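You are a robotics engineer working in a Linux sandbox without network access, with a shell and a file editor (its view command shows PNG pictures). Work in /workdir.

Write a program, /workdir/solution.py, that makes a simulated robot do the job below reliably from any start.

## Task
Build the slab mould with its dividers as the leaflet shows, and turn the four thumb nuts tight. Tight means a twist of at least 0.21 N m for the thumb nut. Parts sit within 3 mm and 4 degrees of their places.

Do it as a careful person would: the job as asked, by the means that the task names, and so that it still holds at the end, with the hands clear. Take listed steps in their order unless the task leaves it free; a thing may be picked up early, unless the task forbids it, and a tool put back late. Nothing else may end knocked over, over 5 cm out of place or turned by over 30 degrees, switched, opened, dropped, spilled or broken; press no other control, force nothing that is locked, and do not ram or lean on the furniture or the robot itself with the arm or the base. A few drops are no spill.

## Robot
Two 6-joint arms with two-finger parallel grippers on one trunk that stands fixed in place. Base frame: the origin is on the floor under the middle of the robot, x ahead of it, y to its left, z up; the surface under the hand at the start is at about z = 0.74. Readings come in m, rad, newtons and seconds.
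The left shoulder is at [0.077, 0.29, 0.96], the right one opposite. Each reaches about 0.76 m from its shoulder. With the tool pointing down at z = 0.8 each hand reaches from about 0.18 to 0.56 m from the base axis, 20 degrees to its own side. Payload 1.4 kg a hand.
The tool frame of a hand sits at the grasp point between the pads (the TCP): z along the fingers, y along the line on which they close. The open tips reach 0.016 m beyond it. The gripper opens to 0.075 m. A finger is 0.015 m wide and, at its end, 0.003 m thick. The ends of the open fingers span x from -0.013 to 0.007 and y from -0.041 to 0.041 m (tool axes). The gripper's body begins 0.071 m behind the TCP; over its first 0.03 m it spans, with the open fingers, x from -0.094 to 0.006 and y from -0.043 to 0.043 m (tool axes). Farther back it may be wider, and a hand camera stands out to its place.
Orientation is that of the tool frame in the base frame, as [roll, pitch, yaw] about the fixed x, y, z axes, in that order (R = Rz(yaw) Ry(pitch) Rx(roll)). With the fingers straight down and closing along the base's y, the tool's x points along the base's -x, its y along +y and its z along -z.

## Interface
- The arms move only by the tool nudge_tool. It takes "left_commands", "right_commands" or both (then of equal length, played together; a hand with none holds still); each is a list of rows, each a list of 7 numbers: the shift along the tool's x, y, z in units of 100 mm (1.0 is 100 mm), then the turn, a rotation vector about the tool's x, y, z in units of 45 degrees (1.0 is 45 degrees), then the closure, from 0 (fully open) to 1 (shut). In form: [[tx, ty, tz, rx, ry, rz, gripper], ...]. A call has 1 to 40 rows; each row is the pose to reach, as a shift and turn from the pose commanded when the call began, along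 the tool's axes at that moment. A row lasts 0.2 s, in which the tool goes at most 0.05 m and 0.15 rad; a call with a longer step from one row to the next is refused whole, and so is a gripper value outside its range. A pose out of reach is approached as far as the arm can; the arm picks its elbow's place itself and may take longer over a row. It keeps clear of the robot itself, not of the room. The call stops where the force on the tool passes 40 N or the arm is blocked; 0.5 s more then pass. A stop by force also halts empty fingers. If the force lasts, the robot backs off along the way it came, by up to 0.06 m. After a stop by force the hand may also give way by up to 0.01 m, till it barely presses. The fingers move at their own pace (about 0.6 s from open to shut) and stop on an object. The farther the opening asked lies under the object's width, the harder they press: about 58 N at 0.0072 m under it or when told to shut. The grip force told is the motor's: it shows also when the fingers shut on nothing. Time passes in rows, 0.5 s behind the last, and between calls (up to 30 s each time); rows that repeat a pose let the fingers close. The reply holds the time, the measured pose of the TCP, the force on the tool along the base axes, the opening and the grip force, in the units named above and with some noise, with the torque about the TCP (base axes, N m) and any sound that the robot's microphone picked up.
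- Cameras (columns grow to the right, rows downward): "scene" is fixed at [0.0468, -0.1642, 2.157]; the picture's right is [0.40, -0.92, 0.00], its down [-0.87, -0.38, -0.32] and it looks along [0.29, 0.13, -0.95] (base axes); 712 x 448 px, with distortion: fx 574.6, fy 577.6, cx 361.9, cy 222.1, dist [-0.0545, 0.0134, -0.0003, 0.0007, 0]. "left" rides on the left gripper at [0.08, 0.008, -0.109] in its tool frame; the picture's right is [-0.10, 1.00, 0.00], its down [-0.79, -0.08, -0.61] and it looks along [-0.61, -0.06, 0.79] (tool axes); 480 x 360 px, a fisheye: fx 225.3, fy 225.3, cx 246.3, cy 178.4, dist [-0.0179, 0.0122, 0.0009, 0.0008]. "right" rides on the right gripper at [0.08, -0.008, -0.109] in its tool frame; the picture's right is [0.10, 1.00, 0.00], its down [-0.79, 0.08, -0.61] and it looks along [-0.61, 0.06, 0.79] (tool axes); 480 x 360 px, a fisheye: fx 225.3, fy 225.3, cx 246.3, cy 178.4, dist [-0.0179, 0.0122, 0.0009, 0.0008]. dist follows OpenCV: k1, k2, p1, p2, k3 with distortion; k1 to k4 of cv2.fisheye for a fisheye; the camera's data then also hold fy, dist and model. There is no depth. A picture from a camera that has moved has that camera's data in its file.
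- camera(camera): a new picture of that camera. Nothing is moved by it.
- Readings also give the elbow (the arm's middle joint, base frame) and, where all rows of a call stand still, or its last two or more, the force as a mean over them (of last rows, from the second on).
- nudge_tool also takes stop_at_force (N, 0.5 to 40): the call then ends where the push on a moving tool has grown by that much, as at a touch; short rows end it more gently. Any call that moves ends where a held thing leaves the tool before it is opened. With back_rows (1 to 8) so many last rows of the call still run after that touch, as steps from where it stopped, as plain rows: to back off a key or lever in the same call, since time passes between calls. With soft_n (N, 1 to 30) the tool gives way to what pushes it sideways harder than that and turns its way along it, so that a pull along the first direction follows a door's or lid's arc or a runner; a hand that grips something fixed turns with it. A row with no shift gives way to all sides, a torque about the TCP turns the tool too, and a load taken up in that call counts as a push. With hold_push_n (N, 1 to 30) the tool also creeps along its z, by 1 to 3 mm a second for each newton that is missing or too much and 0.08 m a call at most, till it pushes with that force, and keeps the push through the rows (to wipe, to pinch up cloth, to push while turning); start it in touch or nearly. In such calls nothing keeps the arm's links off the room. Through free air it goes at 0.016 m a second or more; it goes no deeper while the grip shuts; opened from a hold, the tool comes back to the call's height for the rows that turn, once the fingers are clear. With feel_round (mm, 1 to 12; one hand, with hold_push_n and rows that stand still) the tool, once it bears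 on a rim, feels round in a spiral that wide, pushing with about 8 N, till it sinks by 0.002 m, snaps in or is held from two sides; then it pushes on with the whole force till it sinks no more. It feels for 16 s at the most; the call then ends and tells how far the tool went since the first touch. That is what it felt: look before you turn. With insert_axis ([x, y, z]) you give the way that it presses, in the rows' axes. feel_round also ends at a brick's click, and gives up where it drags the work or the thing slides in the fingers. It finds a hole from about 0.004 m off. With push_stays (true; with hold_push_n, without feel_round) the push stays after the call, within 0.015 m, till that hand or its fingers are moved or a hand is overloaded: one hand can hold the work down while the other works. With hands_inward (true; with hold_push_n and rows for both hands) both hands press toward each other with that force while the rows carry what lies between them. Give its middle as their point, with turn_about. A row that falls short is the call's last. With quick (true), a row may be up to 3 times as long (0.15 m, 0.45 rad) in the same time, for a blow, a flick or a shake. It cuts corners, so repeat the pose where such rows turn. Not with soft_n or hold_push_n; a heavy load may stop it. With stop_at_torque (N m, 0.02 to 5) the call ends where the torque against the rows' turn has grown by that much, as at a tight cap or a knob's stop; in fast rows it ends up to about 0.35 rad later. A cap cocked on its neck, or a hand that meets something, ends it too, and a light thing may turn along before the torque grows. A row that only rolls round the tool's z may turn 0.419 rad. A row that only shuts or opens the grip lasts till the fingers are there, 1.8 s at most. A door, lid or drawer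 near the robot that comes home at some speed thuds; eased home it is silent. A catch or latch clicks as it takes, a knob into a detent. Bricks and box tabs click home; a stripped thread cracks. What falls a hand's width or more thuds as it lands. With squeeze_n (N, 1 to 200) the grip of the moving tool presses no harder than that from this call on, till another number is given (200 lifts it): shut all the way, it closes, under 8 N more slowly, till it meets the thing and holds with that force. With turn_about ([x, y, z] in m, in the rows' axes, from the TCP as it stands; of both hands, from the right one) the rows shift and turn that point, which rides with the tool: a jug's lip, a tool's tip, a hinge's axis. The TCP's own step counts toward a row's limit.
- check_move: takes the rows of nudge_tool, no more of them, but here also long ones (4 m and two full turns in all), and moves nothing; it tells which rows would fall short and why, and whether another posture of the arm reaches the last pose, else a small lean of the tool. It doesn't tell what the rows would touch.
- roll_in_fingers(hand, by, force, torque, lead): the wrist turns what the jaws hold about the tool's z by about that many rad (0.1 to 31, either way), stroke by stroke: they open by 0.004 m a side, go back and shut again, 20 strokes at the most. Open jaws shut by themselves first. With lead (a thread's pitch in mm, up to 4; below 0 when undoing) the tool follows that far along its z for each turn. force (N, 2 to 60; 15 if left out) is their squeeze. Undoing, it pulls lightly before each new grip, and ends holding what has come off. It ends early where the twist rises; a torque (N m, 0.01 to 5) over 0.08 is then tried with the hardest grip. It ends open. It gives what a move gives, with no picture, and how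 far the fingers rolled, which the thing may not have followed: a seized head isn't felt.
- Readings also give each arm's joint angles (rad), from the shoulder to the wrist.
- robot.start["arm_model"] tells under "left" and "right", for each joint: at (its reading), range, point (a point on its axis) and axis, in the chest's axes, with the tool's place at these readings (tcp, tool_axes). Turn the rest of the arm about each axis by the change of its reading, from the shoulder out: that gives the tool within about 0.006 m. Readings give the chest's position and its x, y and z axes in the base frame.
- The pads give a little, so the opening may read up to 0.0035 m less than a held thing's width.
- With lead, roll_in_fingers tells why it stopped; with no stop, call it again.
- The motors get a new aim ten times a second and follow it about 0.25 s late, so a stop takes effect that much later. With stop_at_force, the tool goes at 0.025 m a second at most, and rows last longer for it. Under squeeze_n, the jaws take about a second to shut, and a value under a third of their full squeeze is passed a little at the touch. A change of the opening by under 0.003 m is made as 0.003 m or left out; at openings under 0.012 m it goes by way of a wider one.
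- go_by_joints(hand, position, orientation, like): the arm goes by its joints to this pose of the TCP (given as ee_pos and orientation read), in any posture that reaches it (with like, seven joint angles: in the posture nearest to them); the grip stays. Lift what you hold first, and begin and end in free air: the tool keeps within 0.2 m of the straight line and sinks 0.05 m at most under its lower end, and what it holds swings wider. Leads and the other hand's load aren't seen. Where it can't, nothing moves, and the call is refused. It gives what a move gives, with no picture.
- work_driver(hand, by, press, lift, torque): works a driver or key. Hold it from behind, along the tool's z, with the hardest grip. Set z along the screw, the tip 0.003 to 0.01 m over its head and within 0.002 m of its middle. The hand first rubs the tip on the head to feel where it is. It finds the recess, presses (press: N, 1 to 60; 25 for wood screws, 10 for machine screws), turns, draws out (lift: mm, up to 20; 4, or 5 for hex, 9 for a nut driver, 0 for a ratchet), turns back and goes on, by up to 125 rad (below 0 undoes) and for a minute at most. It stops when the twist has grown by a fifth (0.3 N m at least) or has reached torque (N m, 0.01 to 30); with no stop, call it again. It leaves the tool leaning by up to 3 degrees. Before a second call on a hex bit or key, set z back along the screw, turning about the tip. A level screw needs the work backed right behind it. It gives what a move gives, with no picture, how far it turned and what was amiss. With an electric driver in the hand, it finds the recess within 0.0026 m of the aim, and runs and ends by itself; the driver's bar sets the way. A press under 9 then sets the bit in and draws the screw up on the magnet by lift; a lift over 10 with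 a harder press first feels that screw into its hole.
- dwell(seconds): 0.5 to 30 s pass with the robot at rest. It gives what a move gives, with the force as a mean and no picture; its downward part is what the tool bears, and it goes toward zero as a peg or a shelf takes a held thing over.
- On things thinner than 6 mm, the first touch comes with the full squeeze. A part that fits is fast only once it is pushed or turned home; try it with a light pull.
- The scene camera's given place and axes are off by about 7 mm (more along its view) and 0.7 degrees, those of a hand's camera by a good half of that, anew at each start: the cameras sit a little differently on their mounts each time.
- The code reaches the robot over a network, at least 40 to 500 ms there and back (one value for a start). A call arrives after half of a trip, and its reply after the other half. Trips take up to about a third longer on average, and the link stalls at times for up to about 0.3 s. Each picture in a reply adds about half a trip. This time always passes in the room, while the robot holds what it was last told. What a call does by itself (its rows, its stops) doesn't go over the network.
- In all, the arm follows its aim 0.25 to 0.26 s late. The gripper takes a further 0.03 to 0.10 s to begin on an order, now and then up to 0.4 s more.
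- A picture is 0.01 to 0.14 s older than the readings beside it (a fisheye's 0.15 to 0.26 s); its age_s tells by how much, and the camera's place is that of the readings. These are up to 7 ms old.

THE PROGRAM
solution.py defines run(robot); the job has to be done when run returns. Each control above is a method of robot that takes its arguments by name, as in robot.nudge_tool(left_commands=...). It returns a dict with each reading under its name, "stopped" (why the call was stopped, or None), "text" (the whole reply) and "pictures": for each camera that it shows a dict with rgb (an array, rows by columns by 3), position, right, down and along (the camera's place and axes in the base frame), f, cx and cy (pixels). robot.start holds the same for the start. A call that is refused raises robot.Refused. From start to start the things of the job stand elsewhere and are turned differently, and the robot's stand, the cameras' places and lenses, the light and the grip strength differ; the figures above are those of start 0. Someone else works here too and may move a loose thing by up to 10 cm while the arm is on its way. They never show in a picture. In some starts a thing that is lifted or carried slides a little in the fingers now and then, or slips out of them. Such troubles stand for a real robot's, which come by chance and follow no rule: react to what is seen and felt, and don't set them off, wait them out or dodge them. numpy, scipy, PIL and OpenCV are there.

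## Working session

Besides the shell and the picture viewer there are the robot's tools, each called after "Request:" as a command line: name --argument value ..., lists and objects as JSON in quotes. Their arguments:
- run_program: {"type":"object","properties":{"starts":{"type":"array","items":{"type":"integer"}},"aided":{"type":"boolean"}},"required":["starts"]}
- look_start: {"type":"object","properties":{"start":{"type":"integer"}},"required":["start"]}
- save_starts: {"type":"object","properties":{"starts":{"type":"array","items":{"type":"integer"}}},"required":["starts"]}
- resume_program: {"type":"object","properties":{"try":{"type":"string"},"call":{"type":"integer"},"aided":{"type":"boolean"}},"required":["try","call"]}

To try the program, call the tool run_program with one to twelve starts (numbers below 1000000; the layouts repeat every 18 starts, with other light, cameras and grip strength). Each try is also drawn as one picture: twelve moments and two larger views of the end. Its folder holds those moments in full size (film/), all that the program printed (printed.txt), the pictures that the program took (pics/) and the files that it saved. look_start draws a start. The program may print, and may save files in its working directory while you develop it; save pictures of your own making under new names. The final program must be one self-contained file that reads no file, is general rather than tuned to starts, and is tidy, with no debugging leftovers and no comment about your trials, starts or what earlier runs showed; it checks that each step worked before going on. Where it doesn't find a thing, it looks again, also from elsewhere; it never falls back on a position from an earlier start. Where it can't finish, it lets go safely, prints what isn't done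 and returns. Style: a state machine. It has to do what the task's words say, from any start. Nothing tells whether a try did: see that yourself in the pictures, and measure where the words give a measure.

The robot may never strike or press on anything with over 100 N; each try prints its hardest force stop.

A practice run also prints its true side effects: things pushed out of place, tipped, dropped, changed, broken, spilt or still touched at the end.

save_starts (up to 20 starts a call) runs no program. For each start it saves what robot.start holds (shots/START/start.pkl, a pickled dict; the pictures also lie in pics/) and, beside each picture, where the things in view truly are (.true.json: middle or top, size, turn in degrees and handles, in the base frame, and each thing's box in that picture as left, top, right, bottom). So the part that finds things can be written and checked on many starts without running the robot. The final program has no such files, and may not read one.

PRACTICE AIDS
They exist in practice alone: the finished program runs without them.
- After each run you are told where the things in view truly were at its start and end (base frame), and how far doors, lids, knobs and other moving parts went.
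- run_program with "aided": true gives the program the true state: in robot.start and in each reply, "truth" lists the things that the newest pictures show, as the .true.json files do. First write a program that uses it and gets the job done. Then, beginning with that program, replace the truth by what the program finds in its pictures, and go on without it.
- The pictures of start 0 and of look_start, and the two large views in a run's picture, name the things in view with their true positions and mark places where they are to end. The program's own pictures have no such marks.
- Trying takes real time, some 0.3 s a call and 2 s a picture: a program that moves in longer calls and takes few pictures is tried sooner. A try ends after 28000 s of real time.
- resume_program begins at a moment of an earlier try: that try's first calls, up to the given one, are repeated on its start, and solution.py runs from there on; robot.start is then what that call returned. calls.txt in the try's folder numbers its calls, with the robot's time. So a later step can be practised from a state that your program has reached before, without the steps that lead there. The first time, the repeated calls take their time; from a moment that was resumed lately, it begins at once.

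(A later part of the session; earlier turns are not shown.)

View /workdir/v/a.png

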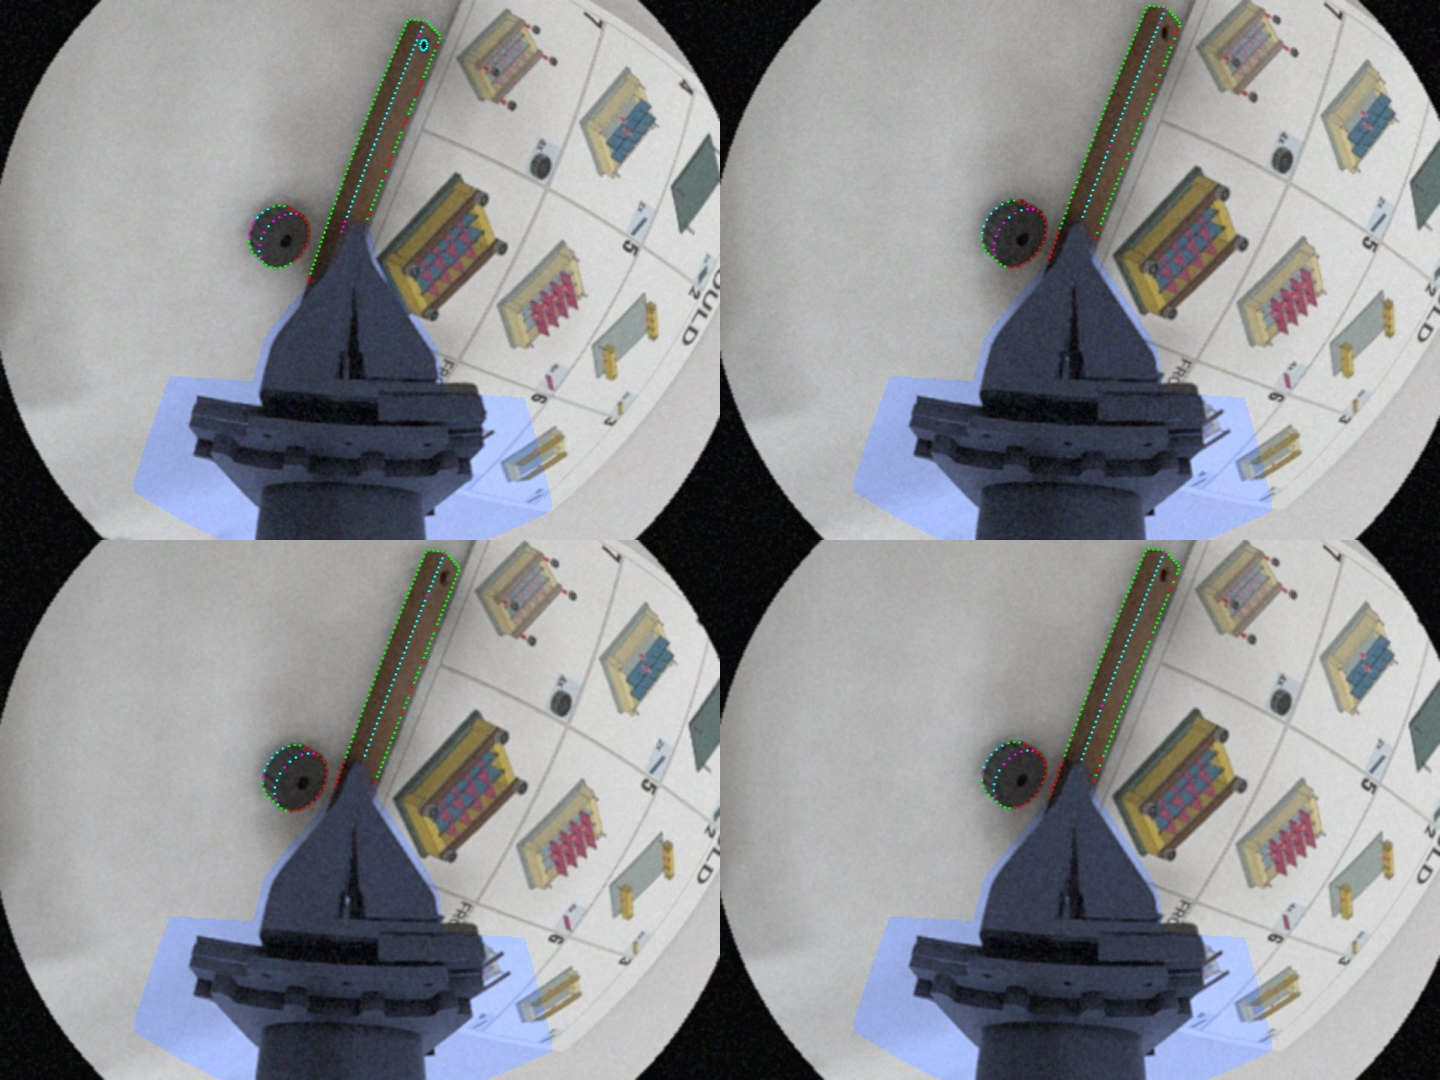

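```bash
cd /workdir; cat src/f_find.py
```

```text
# ---------------------------------------------------------------- finding things

CELL = 0.002
WORK_AREA = (0.16, 0.93, -0.62, 0.56)
UNKNOWN_PLACE = sigma((15, 15, 0.05), (0.03, 0.03, 4))
UNKNOWN_POSE = sigma(6, 7)
LYING_DOUBT = sigma((1.5, 1.5, 0), (0, 0, 0.6))
IN_SEAT = sigma((1, 1, 2), (1, 1, 0.5))
IN_RACK = sigma((1.5, 0.7, 0.1), (1.5, 0.05, 0.6))


def around(thing, reach):
    x, y = thing.world()[:2, 3]
    return x - reach, x + reach, y - reach, y + reach


class Plan:
    """The table from above, as a grid."""

    def __init__(self, x0, x1, y0, y1, cell=CELL):
        self.xs, self.ys = np.arange(x0, x1, cell), np.arange(y0, y1, cell)

    def points(self, height):
        return np.stack(np.broadcast_arrays(self.xs[:, None], self.ys, TABLE + height), -1)

    def gather(self, views, image_of, heights):
        """The mean over the views of the least value along each cell's upright, and where any view sees it."""
        total = weight = 0
        for view in views:
            pixels = [view.pixels(self.points(height)) for height in heights]
            sharp = view.picture.f[0] / norm(self.points(0) - view.camera.world()[:3, 3])
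            seen = np.all([view.clear(p) for p in pixels], 0) * sharp ** 2
            total = total + seen * np.min([sample(image_of(view.picture), p) for p in pixels], 0)
            weight = weight + seen
        return (total / np.maximum(weight, 1)).astype(np.float32), weight > 0


def stencil(outlines, yaw):
    """Rewards a colour within the outlines and punishes it just round them."""
    half = int(max(norm(outline).max() for outline in outlines) / CELL) + 8
    inside, hull = np.zeros((2, 2 * half + 1, 2 * half + 1), np.uint8)
    corners = [np.round((apply(spin(Z, yaw), outline)[:, 1::-1] / CELL + half) * 8).astype(np.int32) for outline in outlines]
    for points in corners:
        cv2.fillConvexPoly(inside, cv2.convexHull(points), 1, shift=3)
    cv2.fillConvexPoly(hull, cv2.convexHull(np.vstack(corners)), 1, shift=3)
    away = cv2.distanceTransform(1 - hull, cv2.DIST_L2, 3)
    ring = (away > 1.5) & (away < 6)
    return (inside / inside.sum() - ring / ring.sum()).astype(np.float32)


def likely_places(members, views, area, yaws=None, level=0.0, count=6):
    """Poses at which a rigid group of (shape, pose) best explains the colours in the views."""
    plan, layers = Plan(*area), []
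    for colour in {shape.colour for shape, _ in members}:
        outlines = [apply(T, shape.points) for shape, T in members if shape.colour == colour]
        low, high = np.vstack(outlines)[:, 2].min() + level, np.vstack(outlines)[:, 2].max() + level
        like, seen = plan.gather(views, lambda picture: picture.looks(colour), (0.8 * low + 0.2 * high, 0.1 * low + 0.9 * high))
        layers.append((np.where(seen, like, 0.2 if yaws is None else 0.5).astype(np.float32), outlines))
    if yaws is None:
        yaws = [0.0] if members[0][0] is NUT else np.arange(0, 180 * len(layers), 4) * DEG
    scores = np.array([sum(cv2.filter2D(like, -1, stencil(outlines, yaw), borderType=cv2.BORDER_CONSTANT)
                           for like, outlines in layers) for yaw in yaws]) / len(layers)
    best, places = scores.max(0), []
    while len(places) < count and best.max() > 0.2:
        i, j = np.unravel_index(best.argmax(), best.shape)
        places.append(planar(plan.xs[i], plan.ys[j], TABLE + level, yaws[scores[:, i, j].argmax()]))
        note("  candidate", members[0][0].name, places[-1][:2, 3].round(3), round(yaw_of(places[-1]) / DEG), best.max().round(2))  #dbg
        best[norm(plan.points(0)[..., :2] - places[-1][:2, 3]) < 0.024] = 0
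    return places


class Clues:
    """What one view says about a part that may lie anyhow: where its colour shows and no known thing explains it."""

    def __init__(self, view, shape, known):
        self.view, self.shape, self.eye = view, shape, view.camera.world()[:3, 3]
        pixels = np.stack(np.meshgrid(*(np.arange(0, n, 2.0) for n in view.picture.size)), -1)
        depth, which = first_hit(self.eye, apply(view.camera.world(), view.picture.rays(pixels.reshape(-1, 2))), known)
        alike = np.array([thing.shape.colour == shape.colour for thing in known] + [False], np.uint8)
        explained = cv2.dilate(alike[which].reshape(pixels.shape[:2]), np.ones((3, 3), np.uint8))
        votes = np.minimum(2 * sample(view.picture.looks(shape.colour), pixels) - 0.8, 1.2 * (1 - explained))
        self.votes = (votes * view.clear(pixels)).astype(np.float32)
        self.depth = np.minimum(depth, 9).reshape(pixels.shape[:2]).astype(np.float32)

    def at(self, points):
        pixels = self.view.pixels(points) / 2
        return sample(self.votes, pixels) * (norm(points - self.eye) < sample(self.depth, pixels) + 0.004)

    def merit(self, poses):
        """How much of the colour the part would cover at each pose, less what it would cover of other colours."""
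        middles, normals = self.shape.skin
        points = apply(poses, middles)
        facing = np.sum(normals @ np.swapaxes(poses[:, :3, :3], 1, 2) * unit(self.eye - points), -1)
        return np.sum(np.maximum(facing, 0) * self.at(points), 1)


def likely_poses(shape, views, area, known, random, count=4):
    """Poses at which a fallen part best explains the colours in the views, by a random search."""
    clues = [Clues(view, shape, known) for view in views]

    def merit(poses):
        poses = poses @ frame(-shape.middle)
        sunk = np.maximum(-0.001 - gaps(apply(poses, shape.core), known + FURNITURE[:1], 0), 0).mean(1)
        return sum(each.merit(poses) for each in clues) - 3 * norm(shape.size) * sunk

    plan = Plan(*area, 0.005)
    points = np.concatenate([plan.points(height) for height in np.arange(0.003, 0.1, 0.008)])
    votes = sum(each.at(points) for each in clues).ravel()
    middles = points.reshape(-1, 3)[random.choice(np.argsort(-votes)[:150 if shape is NUT else 600], 3000)]
    yaw, roll = random.uniform(-np.pi, np.pi, (2, len(middles)))
    poses = planar(*middles.T, yaw) @ spin(Y, random.normal(0, 10 * DEG, len(middles))) @ spin(X, roll)
    poses = poses[np.argsort(-merit(poses))[:48]]
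    for spread in np.geomspace(1, 0.12, 14):
        steps = random.normal(0, spread * sigma((22, 10, 10), (35, 10, 12)), (len(poses), 20, 6))
        steps *= random.random(steps.shape) < 0.5
        steps[:, 0] = 0
        tried = poses[:, None] @ untwist(steps)
        merits = merit(tried.reshape(-1, 4, 4)).reshape(len(poses), -1)
        poses = tried[np.arange(len(poses)), merits.argmax(1)][np.argsort(-merits.max(1))[:max(len(poses) - 3, 16)]]
    distinct = []
    for T in poses:
        if all(norm((T - other)[:3, 3]) > 0.01 or np.abs(np.sum(T * other, 0)[:3]).min() < 0.95 for other in distinct):
            distinct.append(T)
    return [T @ frame(-shape.middle) for T in distinct[:count]]


def laid_flat(shape, T):
    """The nearest pose with a face on the table, or None if the part is not near one."""
    k = np.argmax(np.abs(T[2, :3]))
    up = T[:3, k] * np.sign(T[2, k])
    level = spin(unit(np.cross(up, Z)), np.arccos(min(up[2], 1)))
    flat = frame(apply(T, shape.middle)) @ level @ frame(-apply(T, shape.middle)) @ T
    flat = raised(flat, TABLE - apply(flat, shape.filling(1))[:, 2].min())
    return flat if norm(apply(flat, shape.filling(1)) - apply(T, shape.filling(1))).max() < 0.005 else None


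def levelled_nut(T, supports):
    """A nut's head looks the same either way up; its height over what is under it tells which way it lies."""
    head = apply(T, NUT_HEAD)
    height = min(first_hit(eye, [eye - Z], supports)[0][0] for eye in head + 0.009 * np.array([X, Y, -X, -Y]))
    return frame(head, X * np.pi * (height < 0.008)) @ frame(-NUT_HEAD)


class Finder(Station):
    """Finds the things of the job."""

    def __init__(self, robot):
        super().__init__(robot)
        self.base, self.patch, self.first_places = None, None, {}

    def kept(self, view):
        """The view, made to last when the arm moves on."""
        view.camera = self.belief.pin(view.camera)
        return view

    def members(self, thing):
        return [node for node in self.family(thing) if node.shape not in RACK_LOADS] or [thing]

    def overlaps(self, thing):
        family = self.family(thing)
        points = np.vstack([apply(node.world(), node.shape.core) for node in self.members(thing)])
        return np.mean(gaps(points, [node for node in self.things if node not in family]) < -MM) > 0.2

    def try_places(self, thing, views, guesses, least=0.45, enough=1.0):
        """Fits the thing to the views from each (pose, doubt) and keeps the best; returns whether it is good."""
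        family, before, best = self.family(thing), thing.T, (0, None, None)
        pairs = [(view, node) for view in views for node in family]
        for number, (thing.T, doubt) in enumerate(guesses, 1):
            self.belief.loosen(thing, doubt, keep=0)
            if not self.overlaps(thing):
                fit = self.belief.fit(pairs, self.things, reaches=(10, 7, 5, 3, 2.5))
                thing.T = fit.after[fit.free.index(thing)]
                merit = sum(fit.details.values()) * fit.support(*family) * (1 if doubt is UNKNOWN_POSE else 1.05)
                note("  locate", thing.shape.name, thing.T[:3, 3].round(3), thing.T[2, :3].round(1), round(fit.support(*family), 2), sum(fit.details.values()))  #dbg
                if fit.support(*family) > least and merit > best[0] and not self.overlaps(thing):
                    best = (merit, fit, doubt)
            if best[1] and best[1].support(*family) > enough and number % 2 == 0:
                break
        thing.T = before
        if best[1]:
            self.belief.loosen(thing, best[2], keep=0)
            self.belief.absorb(best[1])
        return best[1] is not None

    def berths(self, shape):
        """The free places for a kind of part on the base and in the racks, each with its carrier."""
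        places = [(self.base, seat) for seat in self.empty_seats(shape)]
        for rack in self.things:
            taken = [thing.T[1, 3] for thing in self.things if thing.parent is rack]
            places += [(rack, frame((0, y * MM, 6 * MM))) for part, y in RACK_LOADS.get(rack.shape, ())
                       if part is shape and all(abs(y * MM - other) > 0.01 for other in taken)]
        return places

    def empty_seats(self, shape):
        placed = [thing.T[:3, 3] for thing in self.things if thing.shape is shape and thing.parent is self.base]
        return [seat for seat in SEATS[shape] if all(norm((seat[:3, 3] - at)[:2]) > 0.01 for at in placed)]

    def standing_guesses(self, thing, views, area, count):
        group = [(node.shape, inv(thing.world()) @ node.world()) for node in self.members(thing)]
        return [(place @ spin(Z, yaw), UNKNOWN_PLACE) for place in likely_places(group, views, area, count=count) for yaw in (0, np.pi)]

    def locate(self, thing, views, area=WORK_AREA, least=0.45):
        """Searches the views for a thing that stands on the table with all that it carries."""
        return self.try_places(thing, views, self.standing_guesses(thing, views, area, 6), least, 0.72)

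    def locate_part(self, part, views, area, least):
        """Searches the views for a part that may lie anyhow."""
        shape, known = part.shape, [other for other in self.things if other is not part]
        poses = [part.T] + likely_poses(shape, views, area, known, self.random)
        guesses = self.standing_guesses(part, views, area, 3)
        guesses += [(carrier.world() @ place, IN_SEAT) for carrier, place in self.berths(shape)]
        guesses += [(pose @ shape.turned(X, roll), UNKNOWN_POSE) for pose in poses for roll in (0, np.pi)]
        if shape is END_WALL:
            guesses += [(pose @ shape.turned(Y, np.pi), UNKNOWN_POSE) for pose, _ in guesses[-2 * len(poses):]]
        if not self.try_places(part, views, guesses, least):
            return False
        if part.T[2, 2] < 0 and shape in (END_WALL, SIDE_WALL, BAR):
            part.T = part.T @ shape.turned(Y, np.pi)
        if shape is NUT and abs(part.T[2, 2]) > 0.85:
            part.T = levelled_nut(part.T, known + FURNITURE[:1])
        flat = laid_flat(shape, part.T)
        part.T = part.T if flat is None else flat
        self.belief.loosen(part, self.lying_doubt(part) + sigma(0.1, 0.1), keep=0)
        return True

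    def lying_doubt(self, thing):
        """How a thing that rests on something may have shifted."""
        return sigma(1.2, 1.2) if laid_flat(thing.shape, thing.T) is None else as_seen_from(thing.T, LYING_DOUBT)

    def add(self, shape):
        """A new thing, as yet nowhere, with its load if it is a rack."""
        thing = Node(frame(), shape=shape)
        self.things.append(thing)
        for part, y in RACK_LOADS.get(shape, ()):
            self.things.append(Node(frame((0, y * MM, 6 * MM)), thing, part))
            self.belief.loosen(self.things[-1], IN_RACK, keep=0)
        return thing

    def find_base(self, views):
        """Finds the base, and by it the true places of the cameras."""
        places = likely_places([(BASE, frame())], views, WORK_AREA)
        if not places:
            raise Trouble("the base is not in sight")
        base = self.add(BASE)
        base.T = places[0]
        self.belief.loosen(base, sigma((30, 30, 0.05), (0.05, 0.05, 5)), keep=0)
        used = []
        for view in sorted(views, key=lambda view: -view.clear(view.pixels(apply(base.T, BASE.points))).mean()):
            yaws = yaw_of(base.T) + np.arange(-8, 9, 2) * DEG
            for place in likely_places([(BASE, frame())], [view], around(base, 0.24), yaws, count=2):
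                fit = self.belief.fit([(view, base)], [base], reaches=(16, 12, 8, 5, 3, 2.5), guess={base: place})
                note("  base", round(fit.support(base), 2), fit.expected[base], round(fit.surprise, 1))  #dbg
                if fit.support(base) > 0.55 and fit.surprise < 6:
                    self.belief.absorb(fit)
                    used.append(view)
                    break
        return base, used

    def take_stock(self, views):
        """Finds all things of the job in views whose cameras are as yet only roughly known."""
        self.things, doubt = [], self.belief.covariance.copy()
        self.base, views = self.find_base(views)
        for shape in (LONG_RACK, SHORT_RACK, END_WALL, END_WALL, BAR, BAR, NUT, NUT, NUT, NUT):
            if not self.locate(self.add(shape), views):
                raise Trouble(f"a {shape.name} is not in sight")
        self.belief.covariance[:len(doubt), :len(doubt)] = doubt
        for thing in self.things:
            self.belief.loosen(thing, IN_RACK if thing.parent else UNKNOWN_PLACE, keep=0)
        self.observe(views, within=3, reaches=(5, 4, 3, 3, 2.5, 2.5))
        for thing in self.things:
            self.belief.loosen(thing, sigma(0, 0) if thing.parent else LYING_DOUBT)
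        self.first_places = {thing: thing.world() for thing in self.things}
        self.map_table(views)

    def map_table(self, views):
        """Notes the patch of table that the kit covers, the leaflet behind the bars and whatever else stands about."""
        corners = np.vstack([apply(thing.world(), thing.shape.filling(1)) for thing in self.things])[:, :2]
        self.patch = corners.min(0), corners.max(0)
        x, y = max((thing.T[0, 3], thing.T[1, 3]) for thing in self.things if thing.shape is BAR)
        leaflet = Node(frame((x + 0.028, y, TABLE), (0, 12 * DEG, 0)), shape=Shape("leaflet", boxes=[(0, 99, -225, 225, 0, 330)]))
        self.obstacles = FURNITURE + [leaflet]
        plan = Plan(self.patch[0][0], x + 0.05, self.patch[0][1] - 0.2, self.patch[1][1] + 0.2, 0.004)
        floor = plan.points(0.012).reshape(-1, 3)
        strange = self.coloured(floor, views, 0.6) & (gaps(floor, self.things + [leaflet]) > 0.02)
        labels, number = ndimage.label(ndimage.binary_opening(strange.reshape(len(plan.xs), -1), np.ones((3, 3))))
        self.obstacles += [self.clutter(floor[labels.ravel() == label + 1], views) for label in range(number)]

    def coloured(self, points, views, majority):
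        """Whether the views agree that something other than the table or the kit is at each point."""
        votes = count = 0
        for view in views:
            pixels = view.pixels(points)
            seen = view.clear(pixels) & (first_hit(view.camera.world()[:3, 3], points, self.things)[0] > 1.1)
            votes, count = votes + seen * sample(view.picture.looks("any"), pixels), count + seen
        return votes > np.maximum(majority * count, 1.1)

    def clutter(self, spot, views):
        """A box round a strange thing. It ends where the views cease to agree; a slim thing may have a pale cap."""
        (x, y), (a, b), angle = cv2.minAreaRect((spot[:, :2] / MM).astype(np.float32))
        height = 12
        while height < 150 and self.coloured(spot + Z * (height - 8) * MM, views, 0.8).mean() > 0.7:
            height += 4
        note("clutter", round(x), round(y), round(a), round(b), height)  #dbg
        height = height + 4 if min(a, b) > 30 else max(height + 30, 70)
        shape = Shape("clutter", boxes=[(-a / 2 - 5, a / 2 + 5, -b / 2 - 5, b / 2 + 5, 0, height)])
        return Node(planar(x * MM, y * MM, TABLE, angle * DEG), shape=shape)
```

```bash
cd /workdir; cat src/c_vision.py
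```

```text
# ---------------------------------------------------------------- pictures

LENS_CIRCLE = 246
# How far from the model's edges those of the picture are sought, in pixels, round by round.
NEAR_SEARCH = (12, 8, 5, 3, 2.5)
WIDE_SEARCH = (24, 16) + NEAR_SEARCH


class Picture:
    """One picture: its lens, its white-balanced pixels and how much each pixel looks like each part."""

    def __init__(self, data, white=None):
        self.f = np.array([data["f"], data["fy"]])
        self.centre = np.array([data["cx"], data["cy"]])
        self.dist = np.array(data["dist"], float)
        self.fisheye = data["model"] == "fisheye"
        axes = np.stack([data["right"], data["down"], data["along"]], 1)
        self.given = frame(data["position"], Rotation.from_matrix(axes).as_rotvec())
        rgb = data["rgb"].astype(np.float32) + 1
        self.size = np.array(rgb.shape[1::-1])
        self.white = self.find_white(rgb, white)
        self.rgb = cv2.GaussianBlur(rgb, (0, 0), 0.5) / self.white
        self.maps = {}

    @staticmethod
    def find_white(rgb, known):
        pixels = cv2.GaussianBlur(rgb, (0, 0), 1.5)[::3, ::3].reshape(-1, 3)
        level = pixels.mean(1)
        cast = np.log(pixels / (1 if known is None else known))
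        grey = (np.abs(cast - cast[:, 1:2]).max(1) < (0.45 if known is None else 0.12)) & (level > 15)
        grey &= level >= np.percentile(level[grey], 70 if known is None else 85)
        white = np.median(pixels[grey], 0)
        return white if known is None else (known * white.mean() / known.mean()).astype(np.float32)

    def looks(self, colour):
        """For each pixel, from 0 to 1, whether it has this colour."""
        if not self.maps:
            r, g, b = cv2.split(cv2.GaussianBlur(self.rgb, (0, 0), 0.7))
            total = r + g + b + 0.02
            red, warm, level = (r - g) / total, (r + g - 2 * b) / total, total / 3
            self.maps = {
                "green": ramp(-red, 0.025, 0.055) * ramp(warm - 1.1 * red, -0.08, -0.02),
                "yellow": ramp(warm, 0.16, 0.34) * ramp(0.27 * warm - red, 0.0, 0.04),
                "blue": ramp(-warm, 0.12, 0.26) * ramp(1.4 * red - warm, -0.02, 0.05),
                "pink": ramp(red, 0.09, 0.2) * ramp(red - 1.1 * warm, -0.02, 0.06),
                "brown": (ramp(red, 0.035, 0.075) * ramp(warm - red, 0.0, 0.06) * ramp(red - 0.2 * warm, 0.0, 0.03)
                          * ramp(-level, -0.7, -0.55)),
                "any": ramp(np.hypot(1.6 * red, 0.6 * warm), 0.06, 0.11) * ramp(level, 0.1, 0.2),
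                "black": ramp(-level, -0.55, -0.38) * ramp(-np.hypot(1.6 * red, 0.6 * warm), -0.15, -0.08)}
        return self.maps[colour]

    def project(self, points):
        x, y, z = np.moveaxis(points, -1, 0)
        k = self.dist
        if self.fisheye:
            r = np.maximum(np.hypot(x, y), 1e-12)
            angle = np.arctan2(r, z)
            t = np.minimum(angle, 1.5) ** 2
            scale = angle * (1 + t * (k[0] + t * (k[1] + t * (k[2] + t * k[3])))) / r
            flat = np.stack([x * scale, y * scale], -1)
        else:
            x, y = x / np.maximum(z, 1e-3), y / np.maximum(z, 1e-3)
            t = x * x + y * y
            scale = 1 + t * (k[0] + t * (k[1] + t * k[4]))
            flat = np.stack([x * scale + 2 * k[2] * x * y + k[3] * (t + 2 * x * x),
                             y * scale + 2 * k[3] * x * y + k[2] * (t + 2 * y * y)], -1)
        return flat * self.f + self.centre

    def rays(self, pixels):
        pixels = np.asarray(pixels, float)
        flat = (pixels - self.centre) / self.f
        for _ in range(6):
            if self.fisheye:
                angle = np.maximum(norm(flat), 1e-9)[..., None]
                ray = np.concatenate([flat * np.sin(angle) / angle, np.cos(angle)], -1)
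            else:
                ray = unit(np.concatenate([flat, np.ones_like(flat[..., :1])], -1))
            flat = flat + (pixels - self.project(ray)) / self.f
        return ray

    def inside(self, pixels, border=3):
        ok = np.all((pixels > border) & (pixels < self.size - 1 - border), -1)
        return ok & (norm(pixels - self.centre) < LENS_CIRCLE - border) if self.fisheye else ok


def sample(image, pixels):
    pixels = np.asarray(pixels, np.float32)
    if pixels.ndim == 2:
        return sample(image, pixels[:, None])[:, 0]
    if not len(pixels):
        return np.zeros(pixels.shape[:2] + image.shape[2:], image.dtype)
    return cv2.remap(image, pixels[..., 0], pixels[..., 1], cv2.INTER_LINEAR, borderMode=cv2.BORDER_REPLICATE)


# ---------------------------------------------------------------- fitting models to pictures

class Node:
    """A frame in a tree of frames, with a shape if it can be seen."""

    def __init__(self, T, parent=None, shape=None):
        self.T, self.parent, self.shape = T, parent, shape

    def world(self):
        return self.T if self.parent is None else self.parent.world() @ self.T

    def chain(self):
        return [self] + (self.parent.chain() if self.parent else [])

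    def is_loose(self):
        """Whether it is the base, or a part that is not built into it."""
        return self.shape not in RACK_LOADS and not (self.parent and self.parent.shape is BASE)

    def attach(self, parent):
        T = self.world()
        self.parent, self.T = parent, T if parent is None else inv(parent.world()) @ T

    def sensitivity(self):
        return np.eye(6)

    def correct(self, change, fitted=None):
        self.T = self.T @ untwist(change) if fitted is None else fitted


class View:
    """A picture, the frame of its camera and the pixels that the robot hides."""

    def __init__(self, picture, camera, pieces=()):
        self.picture, self.camera = picture, camera
        hidden = np.zeros(picture.rgb.shape[:2], np.uint8)
        for piece in pieces:
            points = apply(inv(camera.world()), piece)
            points = points[points[:, 2] > 0.005]
            if len(points) > 2:
                cv2.fillConvexPoly(hidden, cv2.convexHull(picture.project(points).clip(-2e3, 2e3).astype(np.int32)), 1)
        self.hidden = cv2.dilate(hidden, np.ones((7, 7), np.uint8))

    def pixels(self, points):
        return self.picture.project(apply(inv(self.camera.world()), points))

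    def clear(self, pixels, border=3):
        return self.picture.inside(pixels, border) & (sample(self.hidden, pixels) == 0)


def first_hit(eye, points, bodies):
    """Along the lines from the eye to the points: the share of the way at which a body is met, and which."""
    share, which = np.full(len(points), np.inf), np.full(len(points), -1)
    rays = points - eye
    along = unit(rays)
    for i, body in enumerate(bodies):
        T, boxes = body.world(), body.shape.boxes
        to_middle = apply(T, body.shape.middle) - eye
        near = np.flatnonzero(to_middle @ to_middle - (along @ to_middle) ** 2 < norm(body.shape.size) ** 2 / 4)
        local = rays[near] @ T[:3, :3]
        slope = (1 / np.where(np.abs(local) < 1e-9, 1e-9, local))[:, None]
        rel = boxes - apply(inv(T), eye)
        a, b = rel[:, 0] * slope, rel[:, 1] * slope
        enter, leave = np.minimum(a, b).max(-1), np.maximum(a, b).min(-1)
        enter = np.where((enter < leave) & (enter > 0), enter, np.inf).min(1)
        closer = enter < share[near]
        share[near[closer]], which[near[closer]] = enter[closer], i
    return share, which


def visible_edges(view, body, bodies, creases=True):
    """The body's edge points in sight: place in the body, pixel, outward normal, and whether its colour ends there."""
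    shape = body.shape
    camera = view.camera.world()
    T = inv(camera) @ body.world()
    points = apply(T, shape.points)
    sight = unit(points)
    normal_a, normal_b = shape.face_a @ T[:3, :3].T, shape.face_b @ T[:3, :3].T
    a, b = -np.sum(normal_a * sight, 1), -np.sum(normal_b * sight, 1)
    outline = (a > 0) != (b > 0)
    crease = (a > 0.1) & (b > 0.1) & (np.sum(normal_a * normal_b, 1) < 0.8) & creases
    pixels = view.picture.project(points)
    keep = np.flatnonzero((outline | crease) & (points[:, 2] > 0.01) & view.clear(pixels))
    points, pixels, outline, sight = points[keep], pixels[keep], outline[keep], sight[keep]
    tangent = shape.tangent[keep] @ T[:3, :3].T
    side = unit(np.cross(tangent, sight))
    side *= np.sign(np.sum(side * (normal_a + normal_b)[keep], 1))[:, None]
    run = view.picture.project(points + tangent * MM) - pixels
    normal = unit(run[:, ::-1] * [1, -1])
    normal *= np.sign(np.sum(normal * (view.picture.project(points + side * MM) - pixels), 1))[:, None]
    distance = norm(points)
    step = side * (2 * distance / view.picture.f[0])[:, None]
    share, which = first_hit(camera[:3, 3], apply(camera, np.vstack([points, points + step])), bodies)
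    n = len(points)
    slack = np.where(outline, 1.0, 1.5) * 2 * MM / distance
    seen = (share[:n] > 1 - slack) & (norm(run) > 0.12) & ~(outline & (share[n:] < 1 - 2 * slack))
    colours = np.array([other.shape.colour for other in bodies] + [""])
    border = outline & (colours[which[n:]] != shape.colour)
    seen &= border | creases
    return shape.points[keep][seen], pixels[seen], normal[seen], border[seen]


def find_edges(view, colour, pixels, normal, border, reach):
    """How far along each normal the picture shows the edge, in pixels, and how clearly (0 to 1)."""
    step = 0.5 if reach <= 6 else 1.0
    pad = int(3 / step)
    offsets = np.arange(-int(reach / step) - pad, int(reach / step) + pad + 1) * step
    line = pixels[:, None] + offsets[:, None] * normal[:, None]
    across = normal[:, None, ::-1] * [1.2, -1.2]
    rgb = sum(sample(view.picture.rgb, line + k * across) for k in (-1, 0, 1)) / 3
    match = sum(sample(view.picture.looks(colour), line + k * across) for k in (-1, 0, 1)) / 3
    clear = view.clear(line, 1)

    def at(values, shift):
        k = pad + int(round(shift / step))
        return values[:, k:k + len(offsets) - 2 * pad]

    slope = norm(at(rgb, 1) - at(rgb, -1))
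    contrast = slope / (norm(at(rgb, 0)) + 0.25)
    inner, outer = np.max([at(match, k) for k in (-3, -2, -1)], 0), np.min([at(match, k) for k in (1, 2, 3)], 0)
    gate = np.where(border[:, None], inner * (1 - 0.9 * outer), inner * at(match, 2))
    peak = np.zeros_like(slope, bool)
    peak[:, 1:-1] = (slope[:, 1:-1] >= slope[:, :-2]) & (slope[:, 1:-1] > slope[:, 2:])
    quality = peak * gate * ramp(contrast, 0.035, 0.12) * at(clear, -2) * at(clear, 2)
    offsets = offsets[pad:-pad]
    best = np.argmax(quality * (0.25 + np.minimum(contrast, 0.5)) * np.exp(-(offsets / reach) ** 2), 1)
    rows, k = np.arange(len(best)), np.clip(best, 1, len(offsets) - 2)
    left, mid, right = slope[rows, k - 1], slope[rows, k], slope[rows, k + 1]
    fine = np.clip(0.5 * (right - left) / np.maximum(2 * mid - left - right, 1e-6), -0.5, 0.5)
    return offsets[k] + fine * step, quality[rows, best] * np.where(border, 1.0, 0.5)


class Marks:
    """Where one picture shows the edges of one body."""

    def __init__(self, view, body, bodies, reach):
        self.view, self.body = view, body
        self.points, pixels, self.normal, self.border = visible_edges(view, body, bodies, creases=reach <= 4)
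        offset, self.quality = find_edges(view, body.shape.colour, pixels, self.normal, self.border, reach)
        self.target = pixels + offset[:, None] * self.normal

    def errors(self):
        return np.sum((self.target - self.view.pixels(apply(self.body.world(), self.points))) * self.normal, 1)

    def agree(self):
        return (self.quality > np.where(self.border, 0.3, 0.15)) & (np.abs(self.errors()) < 1.0)


class Fit:
    """Moves the free frames until the edges of the watched bodies lie on the edges in the pictures."""

    def __init__(self, pairs, bodies, free, covariance, reaches=NEAR_SEARCH, guess=None):
        self.free, self.before = free, [node.T for node in free]
        self.prior = np.linalg.inv(covariance)
        for node, T in (guess or {}).items():
            node.T = T
        for reach in reaches:
            self.marks = [Marks(view, body, bodies, reach) for view, body in pairs]
            for scale in (reach / 2, reach / 4, reach / 6):
                self.solve(max(scale, 0.5))
        self.after = [node.T for node in free]
        self.expected, self.found, self.details, self.all_details = ({body: 0 for _, body in pairs} for _ in range(4))
        for marks in self.marks:
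            agree = marks.agree()
            self.expected[marks.body] += int(marks.border.sum())
            self.found[marks.body] += int(np.sum(agree & marks.border))
            self.details[marks.body] += int(agree.sum())
            self.all_details[marks.body] += len(agree)
        self.change = self.moves()
        self.surprise = np.sqrt(self.change @ self.prior @ self.change)
        for node, T in zip(free, self.before):
            node.T = T

    def moves(self):
        return twist(inv(np.array(self.before)) @ np.array([node.T for node in self.free])).ravel()

    def solve(self, scale):
        H, g = self.prior.copy(), -self.prior @ self.moves()
        for marks in self.marks:
            seer, seen = marks.view.camera.chain(), marks.body.chain()
            signs = [(node in seen) - (node in seer) for node in self.free]
            if not len(marks.points) or not any(signs):
                continue
            world = apply(marks.body.world(), marks.points)
            pixels = marks.view.pixels(world + np.vstack([np.zeros(3), np.eye(3) * 1e-5])[:, None])
            error = np.sum((marks.target - pixels[0]) * marks.normal, 1)
            gradient = np.sum((pixels[1:] - pixels[0]) * marks.normal, -1).T / 1e-5
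            J, columns = [], []
            for i in np.flatnonzero(signs):
                T = self.free[i].world()
                local = signs[i] * gradient @ T[:3, :3]
                J += [local, np.cross(apply(inv(T), world), local)]
                columns += range(6 * i, 6 * i + 6)
            J = np.hstack(J)
            weighted = J * (marks.quality / (1 + (error / scale) ** 2) ** 2 / max(scale, 1.0) ** 2)[:, None]
            H[np.ix_(columns, columns)] += weighted.T @ J
            g[columns] += weighted.T @ error
        self.covariance = np.linalg.inv(H)
        for node, change in zip(self.free, (self.covariance @ g).reshape(-1, 6)):
            node.T = node.T @ untwist(change)

    def support(self, *bodies):
        """The share of the outline in sight that the pictures confirm."""
        return sum(self.found.get(b, 0) for b in bodies) / max(sum(self.expected.get(b, 0) for b in bodies), 12)


class Belief:
    """One Kalman filter over the errors of all frames and of the arms' calibrations."""

    def __init__(self):
        self.covariance, self.rows = np.zeros((0, 0)), {}

    def loosen(self, node, noise, keep=1.0):
        """Adds doubt about a frame; with keep at 0 all that was known of it is forgotten."""
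        if node not in self.rows:
            self.rows[node] = slice(len(self.covariance), len(self.covariance) + len(noise))
            self.covariance = np.pad(self.covariance, (0, len(noise)))
        rows = self.rows[node]
        self.covariance[:, rows] *= keep
        self.covariance.T[:, rows] *= keep
        self.covariance[rows, rows] += np.diag(noise ** 2)

    def selector(self, nodes):
        A = np.zeros((6 * len(nodes), len(self.covariance)))
        for i, node in enumerate(nodes):
            A[6 * i:6 * i + 6, self.rows[node]] = node.sensitivity()
        return A

    def pin(self, node):
        """A new frame that stays where this one is now, and shares its errors."""
        chain, steps = node.chain(), untwist(np.eye(6) * 1e-6)
        offsets = [inv(link.world()) @ node.world() for link in chain]
        A = np.hstack([twist(inv(T) @ steps @ T).T / 1e-6 for T in offsets]) @ self.selector(chain)
        A = np.vstack([np.eye(len(self.covariance)), A])
        pinned = Node(node.world())
        self.rows[pinned] = slice(len(A) - 6, len(A))
        self.covariance = A @ self.covariance @ A.T
        self.loosen(pinned, sigma(0.1, 0.02))
        return pinned

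    def fit(self, pairs, bodies, **options):
        chains = [node for view, body in pairs for node in view.camera.chain() + body.chain()]
        free = [node for node in self.rows if node in chains]
        A = self.selector(free)
        return Fit(pairs, bodies, free, A @ self.covariance @ A.T + 1e-11 * np.eye(len(A)), **options)

    def absorb(self, fit):
        gain = self.covariance @ self.selector(fit.free).T @ fit.prior
        change, fitted = gain @ fit.change, dict(zip(fit.free, fit.after))
        self.covariance -= gain @ (np.linalg.inv(fit.prior) - fit.covariance) @ gain.T
        self.covariance = (self.covariance + self.covariance.T) / 2
        for node, rows in self.rows.items():
            node.correct(change[rows], fitted.get(node))
```

```bash
cd /workdir; cat src/e_arm.py
```

```text
# ---------------------------------------------------------------- the robot among the things

# An arm's errors: its root, its joints' zeros, their sag per N m, its tool, and what changes with posture.
SLACK = sigma(0.8, 0.2)
ARM_DOUBT = np.concatenate([sigma(4, 0.6), np.full(6, 2.5 * DEG), np.array([0, 0.3, 0.3, 1, 1, 0]) * DEG,
                            sigma(2.5, 0.7), SLACK])
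STRIDE, TURN_STRIDE = 0.04, 0.12
GUARD_FORCE = 16
FURNITURE = [Node(frame(), shape=Shape("furniture", boxes=[box])) for box in (
    (-500, 1500, -1500, 1500, 0, TABLE / MM), (-300, 160, -420, 420, 0, 890), (-300, 70, -70, 70, 0, 1500))]


def read_pose(reply, hand):
    return frame(reply[hand + "_ee_pos"], Rotation.from_euler("xyz", reply[hand + "_orientation"]).as_rotvec())


class Arm(Node):
    """As a node, an arm is the true pose of its tool. Postures are joint angles as the motors read them."""

    def __init__(self, hand, reply):
        super().__init__(frame())
        self.hand, self.side = hand, SIDES[hand]
        self.root = frame((0.06, 0.3 * self.side, 0.96))
        self.errors = np.zeros((5, 6))
        self.aim = read_pose(reply, hand)
        self.mount = inv(self.aim) @ Picture(reply["pictures"][hand]).given
        self.camera = Node(self.mount, self)
        self.lens = Picture(reply["pictures"][hand])
        self.white, self.opening, self.held, self.span = None, WIDEST, None, 0.0
        self.width = reply[hand + "_gripper_width"]
        self.stand(self.aim)

    def stand(self, read):
        self.q = backward(self.root, read)
        self.T = self.frames(self.q)[6]

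    def frames(self, q, errors=None):
        root, zero, sag, tool, slack = self.errors if errors is None else errors
        frames = forward(self.root @ untwist(root), q + zero + sag * gravity_load(q))
        frames[..., 6, :, :] = frames[..., 6, :, :] @ untwist(tool) @ untwist(slack)
        return frames

    def posture(self, T):
        root, zero, sag, tool, slack = self.errors
        q = backward(self.root @ untwist(root), T @ inv(untwist(tool) @ untwist(slack))) - zero
        return q - sag * gravity_load(q - sag * gravity_load(q - sag * gravity_load(q)))

    def aimed(self):
        """The posture that the arm was last told to take."""
        return backward(self.root, self.aim)

    def lag(self):
        """From where the tool is to where it was told to be."""
        return self.frames(self.aimed())[6, :3, 3] - self.T[:3, 3]

    def has_lost(self):
        return self.held is not None and self.width < self.span / 2

    def cloud(self, postures):
        return np.vstack([apply(limb.T, limb.shape.filling(0.04)) for q in postures for limb in self.standing(q)])

    def standing(self, q):
        """The arm's limbs and load as they would be at a posture."""
        frames = self.frames(q)
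        load = [Node(frames[6] @ self.held.T, shape=self.held.shape)] if self.held else []
        fingers = Node(frames[6], shape=finger_shape(round(self.width / MM)))
        return [Node(frames[link], shape=shape) for link, shape, _ in LIMBS] + [fingers] + load

    def sensitivity(self):
        tools = np.array([self.frames(self.q, self.errors + step)[6] for step in np.eye(30).reshape(30, 5, 6) * 1e-6])
        return twist(inv(self.frames(self.q)[6]) @ tools).T / 1e-6

    def correct(self, change, fitted=None):
        self.errors = self.errors + change.reshape(5, 6)
        if fitted is not None:
            self.errors[4] = twist(untwist(self.errors[4]) @ inv(self.frames(self.q)[6]) @ fitted)
        self.T = self.frames(self.q)[6]

    def pieces(self, for_own_camera):
        """Convex clouds of points that cover what of the arm may get into a picture."""
        fingers = [finger_points(side, self.width, self.width) for side in (-1, 1)]
        pieces = [apply(self.T, points[half]) for points in fingers
                  for half in (points[:, 2] > -0.014, points[:, 2] < -0.013)]
        frames = self.frames(self.q)
        return pieces + [apply(frames[link], points) for link, points in (LIMB_POINTS[1:2] if for_own_camera else LIMB_POINTS)]


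def gaps(points, bodies, far=0.06):
    """The distance from each point to the nearest of the bodies."""
    flat = points.reshape(-1, 3)
    gap = np.full(len(flat), far)
    for body in bodies:
        shape, local = body.shape, apply(inv(body.world()), flat)
        near = np.flatnonzero(np.all((local > shape.low - far) & (local < shape.high + far), 1))
        gap[near] = np.minimum(gap[near], box_gap(local[near, None], shape.boxes[:, 0], shape.boxes[:, 1]).min(1))
    return gap.reshape(points.shape[:-1])


class Station:
    """Moves the arms, takes pictures and keeps track of where everything is."""

    def __init__(self, robot):
        self.robot, self.reply, self.belief = robot, robot.start, Belief()
        self.arms = [Arm(hand, robot.start) for hand in SIDES]
        self.things, self.obstacles, self.missing = [], list(FURNITURE), []
        self.random = np.random.default_rng(0)
        self.scene = Node(Picture(robot.start["pictures"]["scene"]).given)
        self.belief.loosen(self.scene, sigma((8, 8, 15), 0.8))
        for arm in self.arms:
            self.belief.loosen(arm, ARM_DOUBT)
            self.belief.loosen(arm.camera, sigma(3.5, 0.4))

    def other(self, arm):
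        return self.arms[arm is self.arms[0]]

    def holder(self):
        return next((arm for arm in self.arms if arm.held), None)

    def family(self, thing):
        return [node for node in self.things if thing in node.chain()]

    # ------------------------------------------------------------ moving

    def take(self, reply):
        self.reply = reply
        for arm in self.arms:
            read = read_pose(reply, arm.hand)
            keep = np.exp(-norm(backward(arm.root, read) - arm.q) / 0.7)
            noise = np.r_[np.zeros(24), SLACK * np.sqrt(1 - keep ** 2)]
            self.belief.loosen(arm, noise, np.r_[np.ones(24), np.full(6, keep)])
            arm.errors[4] *= keep
            arm.stand(read)
            arm.width = reply[arm.hand + "_gripper_width"]

    def send(self, aims, **options):
        """Plays one row for each of the arms' aims; returns why it was cut short, if it was."""
        rows = {}
        for arm, poses in aims.items():
            steps = twist(inv(arm.aim) @ poses) * np.repeat([10, 4 / np.pi], 3)
            rows[arm.hand + "_commands"] = [step + [1 - arm.opening / WIDEST] for step in steps.tolist()]
        reply = self.robot.nudge_tool(**rows, **options)
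        self.take(reply)
        cut = reply["stopped"] or ("out of reach" in reply["text"] and "out of reach")
        for arm, poses in aims.items():
            arm.aim = read_pose(reply, arm.hand) if cut else poses[-1]
        for arm in self.arms:
            if arm.has_lost():
                raise Trouble(f"the {arm.held.shape.name} has slipped out of the {arm.hand} hand")
        if cut and "the other arm" in reply["text"]:
            raise Trouble("the arms are in each other's way")
        return cut

    def follow(self, paths, stride=STRIDE, turn=TURN_STRIDE, rest=1, **options):
        """Takes each arm through its postures, gently starting and ending, at most a stride and a turn in each row."""
        paths = {arm: np.vstack([arm.aimed(), q]) for arm, q in paths.items()}
        effort, joint_stride = 1e-9, np.maximum(2.5 * stride, 0.05)
        for arm, q in paths.items():
            poses = forward(arm.root, q)[:, 6]
            steps = twist(inv(poses[:-1]) @ poses[1:])
            effort = np.maximum(effort, np.max([norm(steps[:, :3]) / stride, norm(steps[:, 3:]) / turn,
                                                np.abs(np.diff(q[:, :5], axis=0)).max(1) / joint_stride], 0))
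        effort, run_up = np.r_[0, np.cumsum(effort)], np.ceil(np.max(stride) / 0.0125)
        for count in itertools.count(1):
            pace = np.minimum(np.minimum(np.arange(1, count + 1), np.arange(count, 0, -1)) / run_up, 1)
            if pace.sum() >= effort[-1]:
                break
        stops = np.cumsum(np.r_[pace, np.zeros(rest)]) * effort[-1] / pace.sum()
        aims = {arm: forward(arm.root, np.stack([np.interp(stops, effort, joint) for joint in q.T], 1))[:, 6]
                for arm, q in paths.items()}
        for first in range(0, len(stops), 40):
            cut = self.send({arm: poses[first:first + 40] for arm, poses in aims.items()}, **options)
            if cut and any(name.startswith("stop_at") for name in options):
                return cut
            if cut:
                raise Trouble(f"a move was cut short: {cut}")
        return None

    def line(self, arm, *poses):
        """Aims that take the tool along straight lines, with allowance for how far it trails them."""
        corners = [arm.T, *poses]
        q = arm.posture(np.concatenate([between(A, B, np.linspace(0.1, 1, 10)) for A, B in zip(corners, poses)]))
        if leeway(q[-1]) < -0.04:
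            raise Trouble("a pose is out of reach")
        return within_limits(within_limits(q) + (arm.aimed() - arm.q) * (norm(arm.lag()) < 0.03))

    def straight(self, arm, *poses, stride=0.02, **options):
        return self.follow({arm: self.line(arm, *poses)}, stride, **options)

    def settle(self, arm, T, tolerance=0.7 * MM, tries=3):
        """Moves on until the tool and its load are this near the pose; returns whether its way was free."""
        points = apply(arm.held.T, arm.held.shape.filling(1)) if arm.held else 0.03 * np.eye(3)
        for _ in range(tries):
            miss = apply(arm.T, points) - apply(T, points)
            note("    miss", (miss.mean(0) / MM).round(1), (np.abs(miss).max(0) / MM).round(1), ((arm.aimed() - arm.q) * 1e3).round())  #dbg
            if norm(miss * [1, 1, 0.5]).max() < tolerance:
                break
            if self.straight(arm, T, stride=0.01, rest=0, stop_at_force=GUARD_FORCE):
                return False
        return True

    def grip(self, arms, opening, squeeze=200):
        for arm in arms:
            arm.opening = opening
        self.send({arm: arm.aim[None] for arm in arms}, squeeze_n=squeeze)

    def relax(self, arms):
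        """Takes the strain out of arms that have pushed or pulled."""
        self.follow({arm: arm.q[None] for arm in arms}, rest=0)

    def room(self, arm, q, openings, ignore=(), laden=True, shy=True):
        """For each posture, how much room the arm and its load have beyond a safe margin."""
        frames = arm.frames(q)
        near = np.vstack([finger_points(side, min(openings), max(openings), 4) for side in (-1, 1)])
        margin = np.interp(-near[:, 2], (0, 0.07), (0.0004, 0.004))
        if arm.held and laden:
            near = np.vstack([near, apply(arm.held.T, arm.held.shape.filling(0.012))])
        points = np.concatenate([apply(frames[..., 6, :, :], near)] + [
            apply(frames[..., link, :, :], cloud) for link, cloud in LIMB_POINTS], -2)
        margin = np.r_[margin, np.zeros(len(near) - len(margin)), np.full(points.shape[-2] - len(near), 0.006)]
        bodies = [body for body in self.things + self.obstacles if body is not arm.held and body not in ignore]
        room = (gaps(points, bodies) - margin).min(-1)
        other = self.other(arm)
        return np.minimum(room, gaps(points, other.standing(other.q)).min(-1) - 0.02) if shy else room

    def route(self, arm, start, goal):
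        """Postures from start to goal, with the arm raised on the way as far as it takes, and the room at each."""
        share = np.linspace(0, 1, 25)
        progress, hump = share ** 2 * (3 - 2 * share), np.sin(np.pi * share) ** 0.8
        best = (-np.inf, None)
        for rise, fold in ((0, 0), (0.1, 0), (0.2, 0.05), (0.3, 0.15), (0.45, 0.35), (0.7, 0.8)):
            q = start + np.outer(progress, goal - start) + np.outer(hump, [0, -rise, fold, 0.7 * (rise - fold), 0, 0])
            q[1:-1] = within_limits(q[1:-1])
            room = self.room(arm, q, (arm.width, max(arm.width, arm.opening)))
            needed = np.minimum(np.minimum(room[0] + 0.03 * progress, room[-1] + 0.03 * progress[::-1]) + 0.006 * hump ** 3, 0.008)
            wanted = np.minimum(np.minimum(room[0] + 0.12 * share, room[-1] + 0.12 * share[::-1]), 0.032)
            worth = np.min(room - wanted) - 0.01 * rise
            if room[-1] > -0.003 and np.all(room > needed - 0.0015) and worth > best[0]:
                best = (worth, (q, room))
            if room[-1] < -0.003 or best[0] > -0.01 * rise - 0.002:
                break
        return best[1]

    def detour(self, arm, goal):
        """Two routes to the goal, by way of the arm's home or of some posture near either end; or none."""
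        ends = np.array([arm.aimed(), goal] * 40)
        stops = np.vstack([self.home(arm), within_limits(ends + self.random.normal(0, 0.25, ends.shape))])
        for stop in stops[self.room(arm, stops, [WIDEST]) > 0.02][:20]:
            last = self.route(arm, stop, goal)
            first = last and self.route(arm, arm.aimed(), stop)
            if first:
                return [first, last]
        return []

    def home(self, arm):
        return arm.posture(planar(0.32, 0.33 * arm.side, 0.99, 0) @ DOWN)

    def make_way(self, arm, *poses):
        """Sends the other arm home if this one would come near it at any of the tool poses."""
        other = self.other(arm)
        if gaps(arm.cloud(arm.posture(np.array(poses))), other.standing(other.q)).min() < 0.055:
            self.travel(other, self.home(other))

    def rise(self, arm, height, way=Z):
        """Goes straight up, or another way, as far as the arm reaches."""
        poses = slide(way, np.linspace(0, height, 12)) @ arm.T
        spare = leeway(arm.posture(poses))
        self.straight(arm, poses[np.sum(np.cumprod(spare[1:] > min(spare[0], 0) - 0.02))])

    def travel(self, arm, goal, right_of_way=True):
        """Goes through free air, slowly where there is little room; the other arm makes way if it has to."""
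        if norm(goal - arm.aimed()) < 0.005:
            return
        direct, other = self.route(arm, arm.aimed(), goal), self.other(arm)
        if not direct and right_of_way:
            with contextlib.suppress(Trouble):
                self.travel(other, self.home(other), False)
            direct = self.route(arm, arm.aimed(), goal)
        legs = [direct] if direct else self.detour(arm, goal)
        if not legs:
            raise Trouble(f"the {arm.hand} arm has no free way")
        for q, room in legs:
            self.follow({arm: q}, np.clip(0.008 + np.convolve(room, np.ones(3) / 3, "same"), 0.012, STRIDE))

    # ------------------------------------------------------------ looking

    def gauge_camera(self, arm, picture):
        """Finds how the camera sits on the gripper from where it sees the fingers."""
        view = View(picture, arm.camera)
        fingers = [Node(slide(Y, side * arm.width / 2), arm, FINGER_EDGES[side]) for side in (-1, 1)]
        fit = self.belief.fit([(view, finger) for finger in fingers], [], reaches=(16, 12, 8, 5, 3, 2.5))
        note("fingers", arm.hand, round(fit.support(*fingers), 2), (twist(inv(arm.mount) @ fit.after[-1]) / sigma(1, 1)).round(2))  #dbg
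        if fit.support(*fingers) > 0.5:
            self.belief.absorb(fit)

    def photograph(self, arm=None, gauge=False):
        """A view from the arm's camera, or from the scene camera."""
        name = arm.hand if arm else "scene"
        picture = Picture(self.robot.camera(camera=name)["pictures"][name], arm.white if arm else None)
        if arm and arm.white is None:
            arm.white = picture.white
        if gauge:
            self.gauge_camera(arm, picture)
        pieces = [piece for each in self.arms for piece in each.pieces(each is arm)]
        return View(picture, arm.camera if arm else self.scene, pieces)

    def presence(self, thing, views):
        """How far the views show the thing's colour where it should be, from 0 to 1; 1 if they show too little."""
        points, likes = apply(thing.world(), thing.shape.core), []
        for view in views:
            pixels = view.pixels(points)
            seen = first_hit(view.camera.world()[:3, 3], points, self.things)[1] == self.things.index(thing)
            likes += list(sample(view.picture.looks(thing.shape.colour), pixels[seen & view.clear(pixels)]))
        return np.mean(likes) if len(likes) > len(points) / 3 else 1.0

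    def observe(self, views, within=0.45, skip=(), reaches=NEAR_SEARCH):
        """Updates all that the views show and returns it; things that are not where they were are noted as missing."""
        pairs = [(view, thing) for view in views for thing in self.things
                 if thing not in skip and norm(thing.world()[:3, 3] - view.camera.world()[:3, 3]) < within
                 and view.clear(view.pixels(apply(thing.world(), thing.shape.points[::7]))).any()]
        while pairs:
            fit = self.belief.fit(pairs, self.things, reaches=reaches)
            if fit.support(*fit.found) < 0.5 and reaches is NEAR_SEARCH:
                note("  relocalising", round(fit.support(*fit.found), 2))  #dbg
                reaches = WIDE_SEARCH
                for arm in {view.camera.parent for view in views} - {None}:
                    self.belief.loosen(arm, np.r_[np.zeros(24), 5 * SLACK])
                continue
            note("fit", round(fit.surprise, 1), " ".join(f"{t.shape.name[:5]}:{fit.support(t):.2f}/{n}" for t, n in fit.expected.items() if n and (fit.support(t) < 0.8 or t.parent in self.arms)))  #dbg
            show(views, fit)  #dbg
            poor = [thing for thing, count in fit.expected.items() if count >= 12 and fit.support(thing) < 0.4]
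            if not poor:
                self.belief.absorb(fit)
                seen = [thing for thing, count in fit.found.items() if count >= 6]
                self.missing = [thing for thing in self.missing if not any(thing in node.chain() for node in seen)]
                return seen
            note("  poor", [(t.shape.name, round(float(self.presence(t, views)), 2)) for t in poor])  #dbg
            self.missing += [thing for thing in poor if thing not in self.missing and thing.is_loose()
                             and self.presence(thing, views) < 0.45]
            pairs = [pair for pair in pairs if pair[1] not in poor]
        return []

    def look(self, *arms, **options):
        return self.observe([self.photograph(arm) for arm in arms], **options)
```

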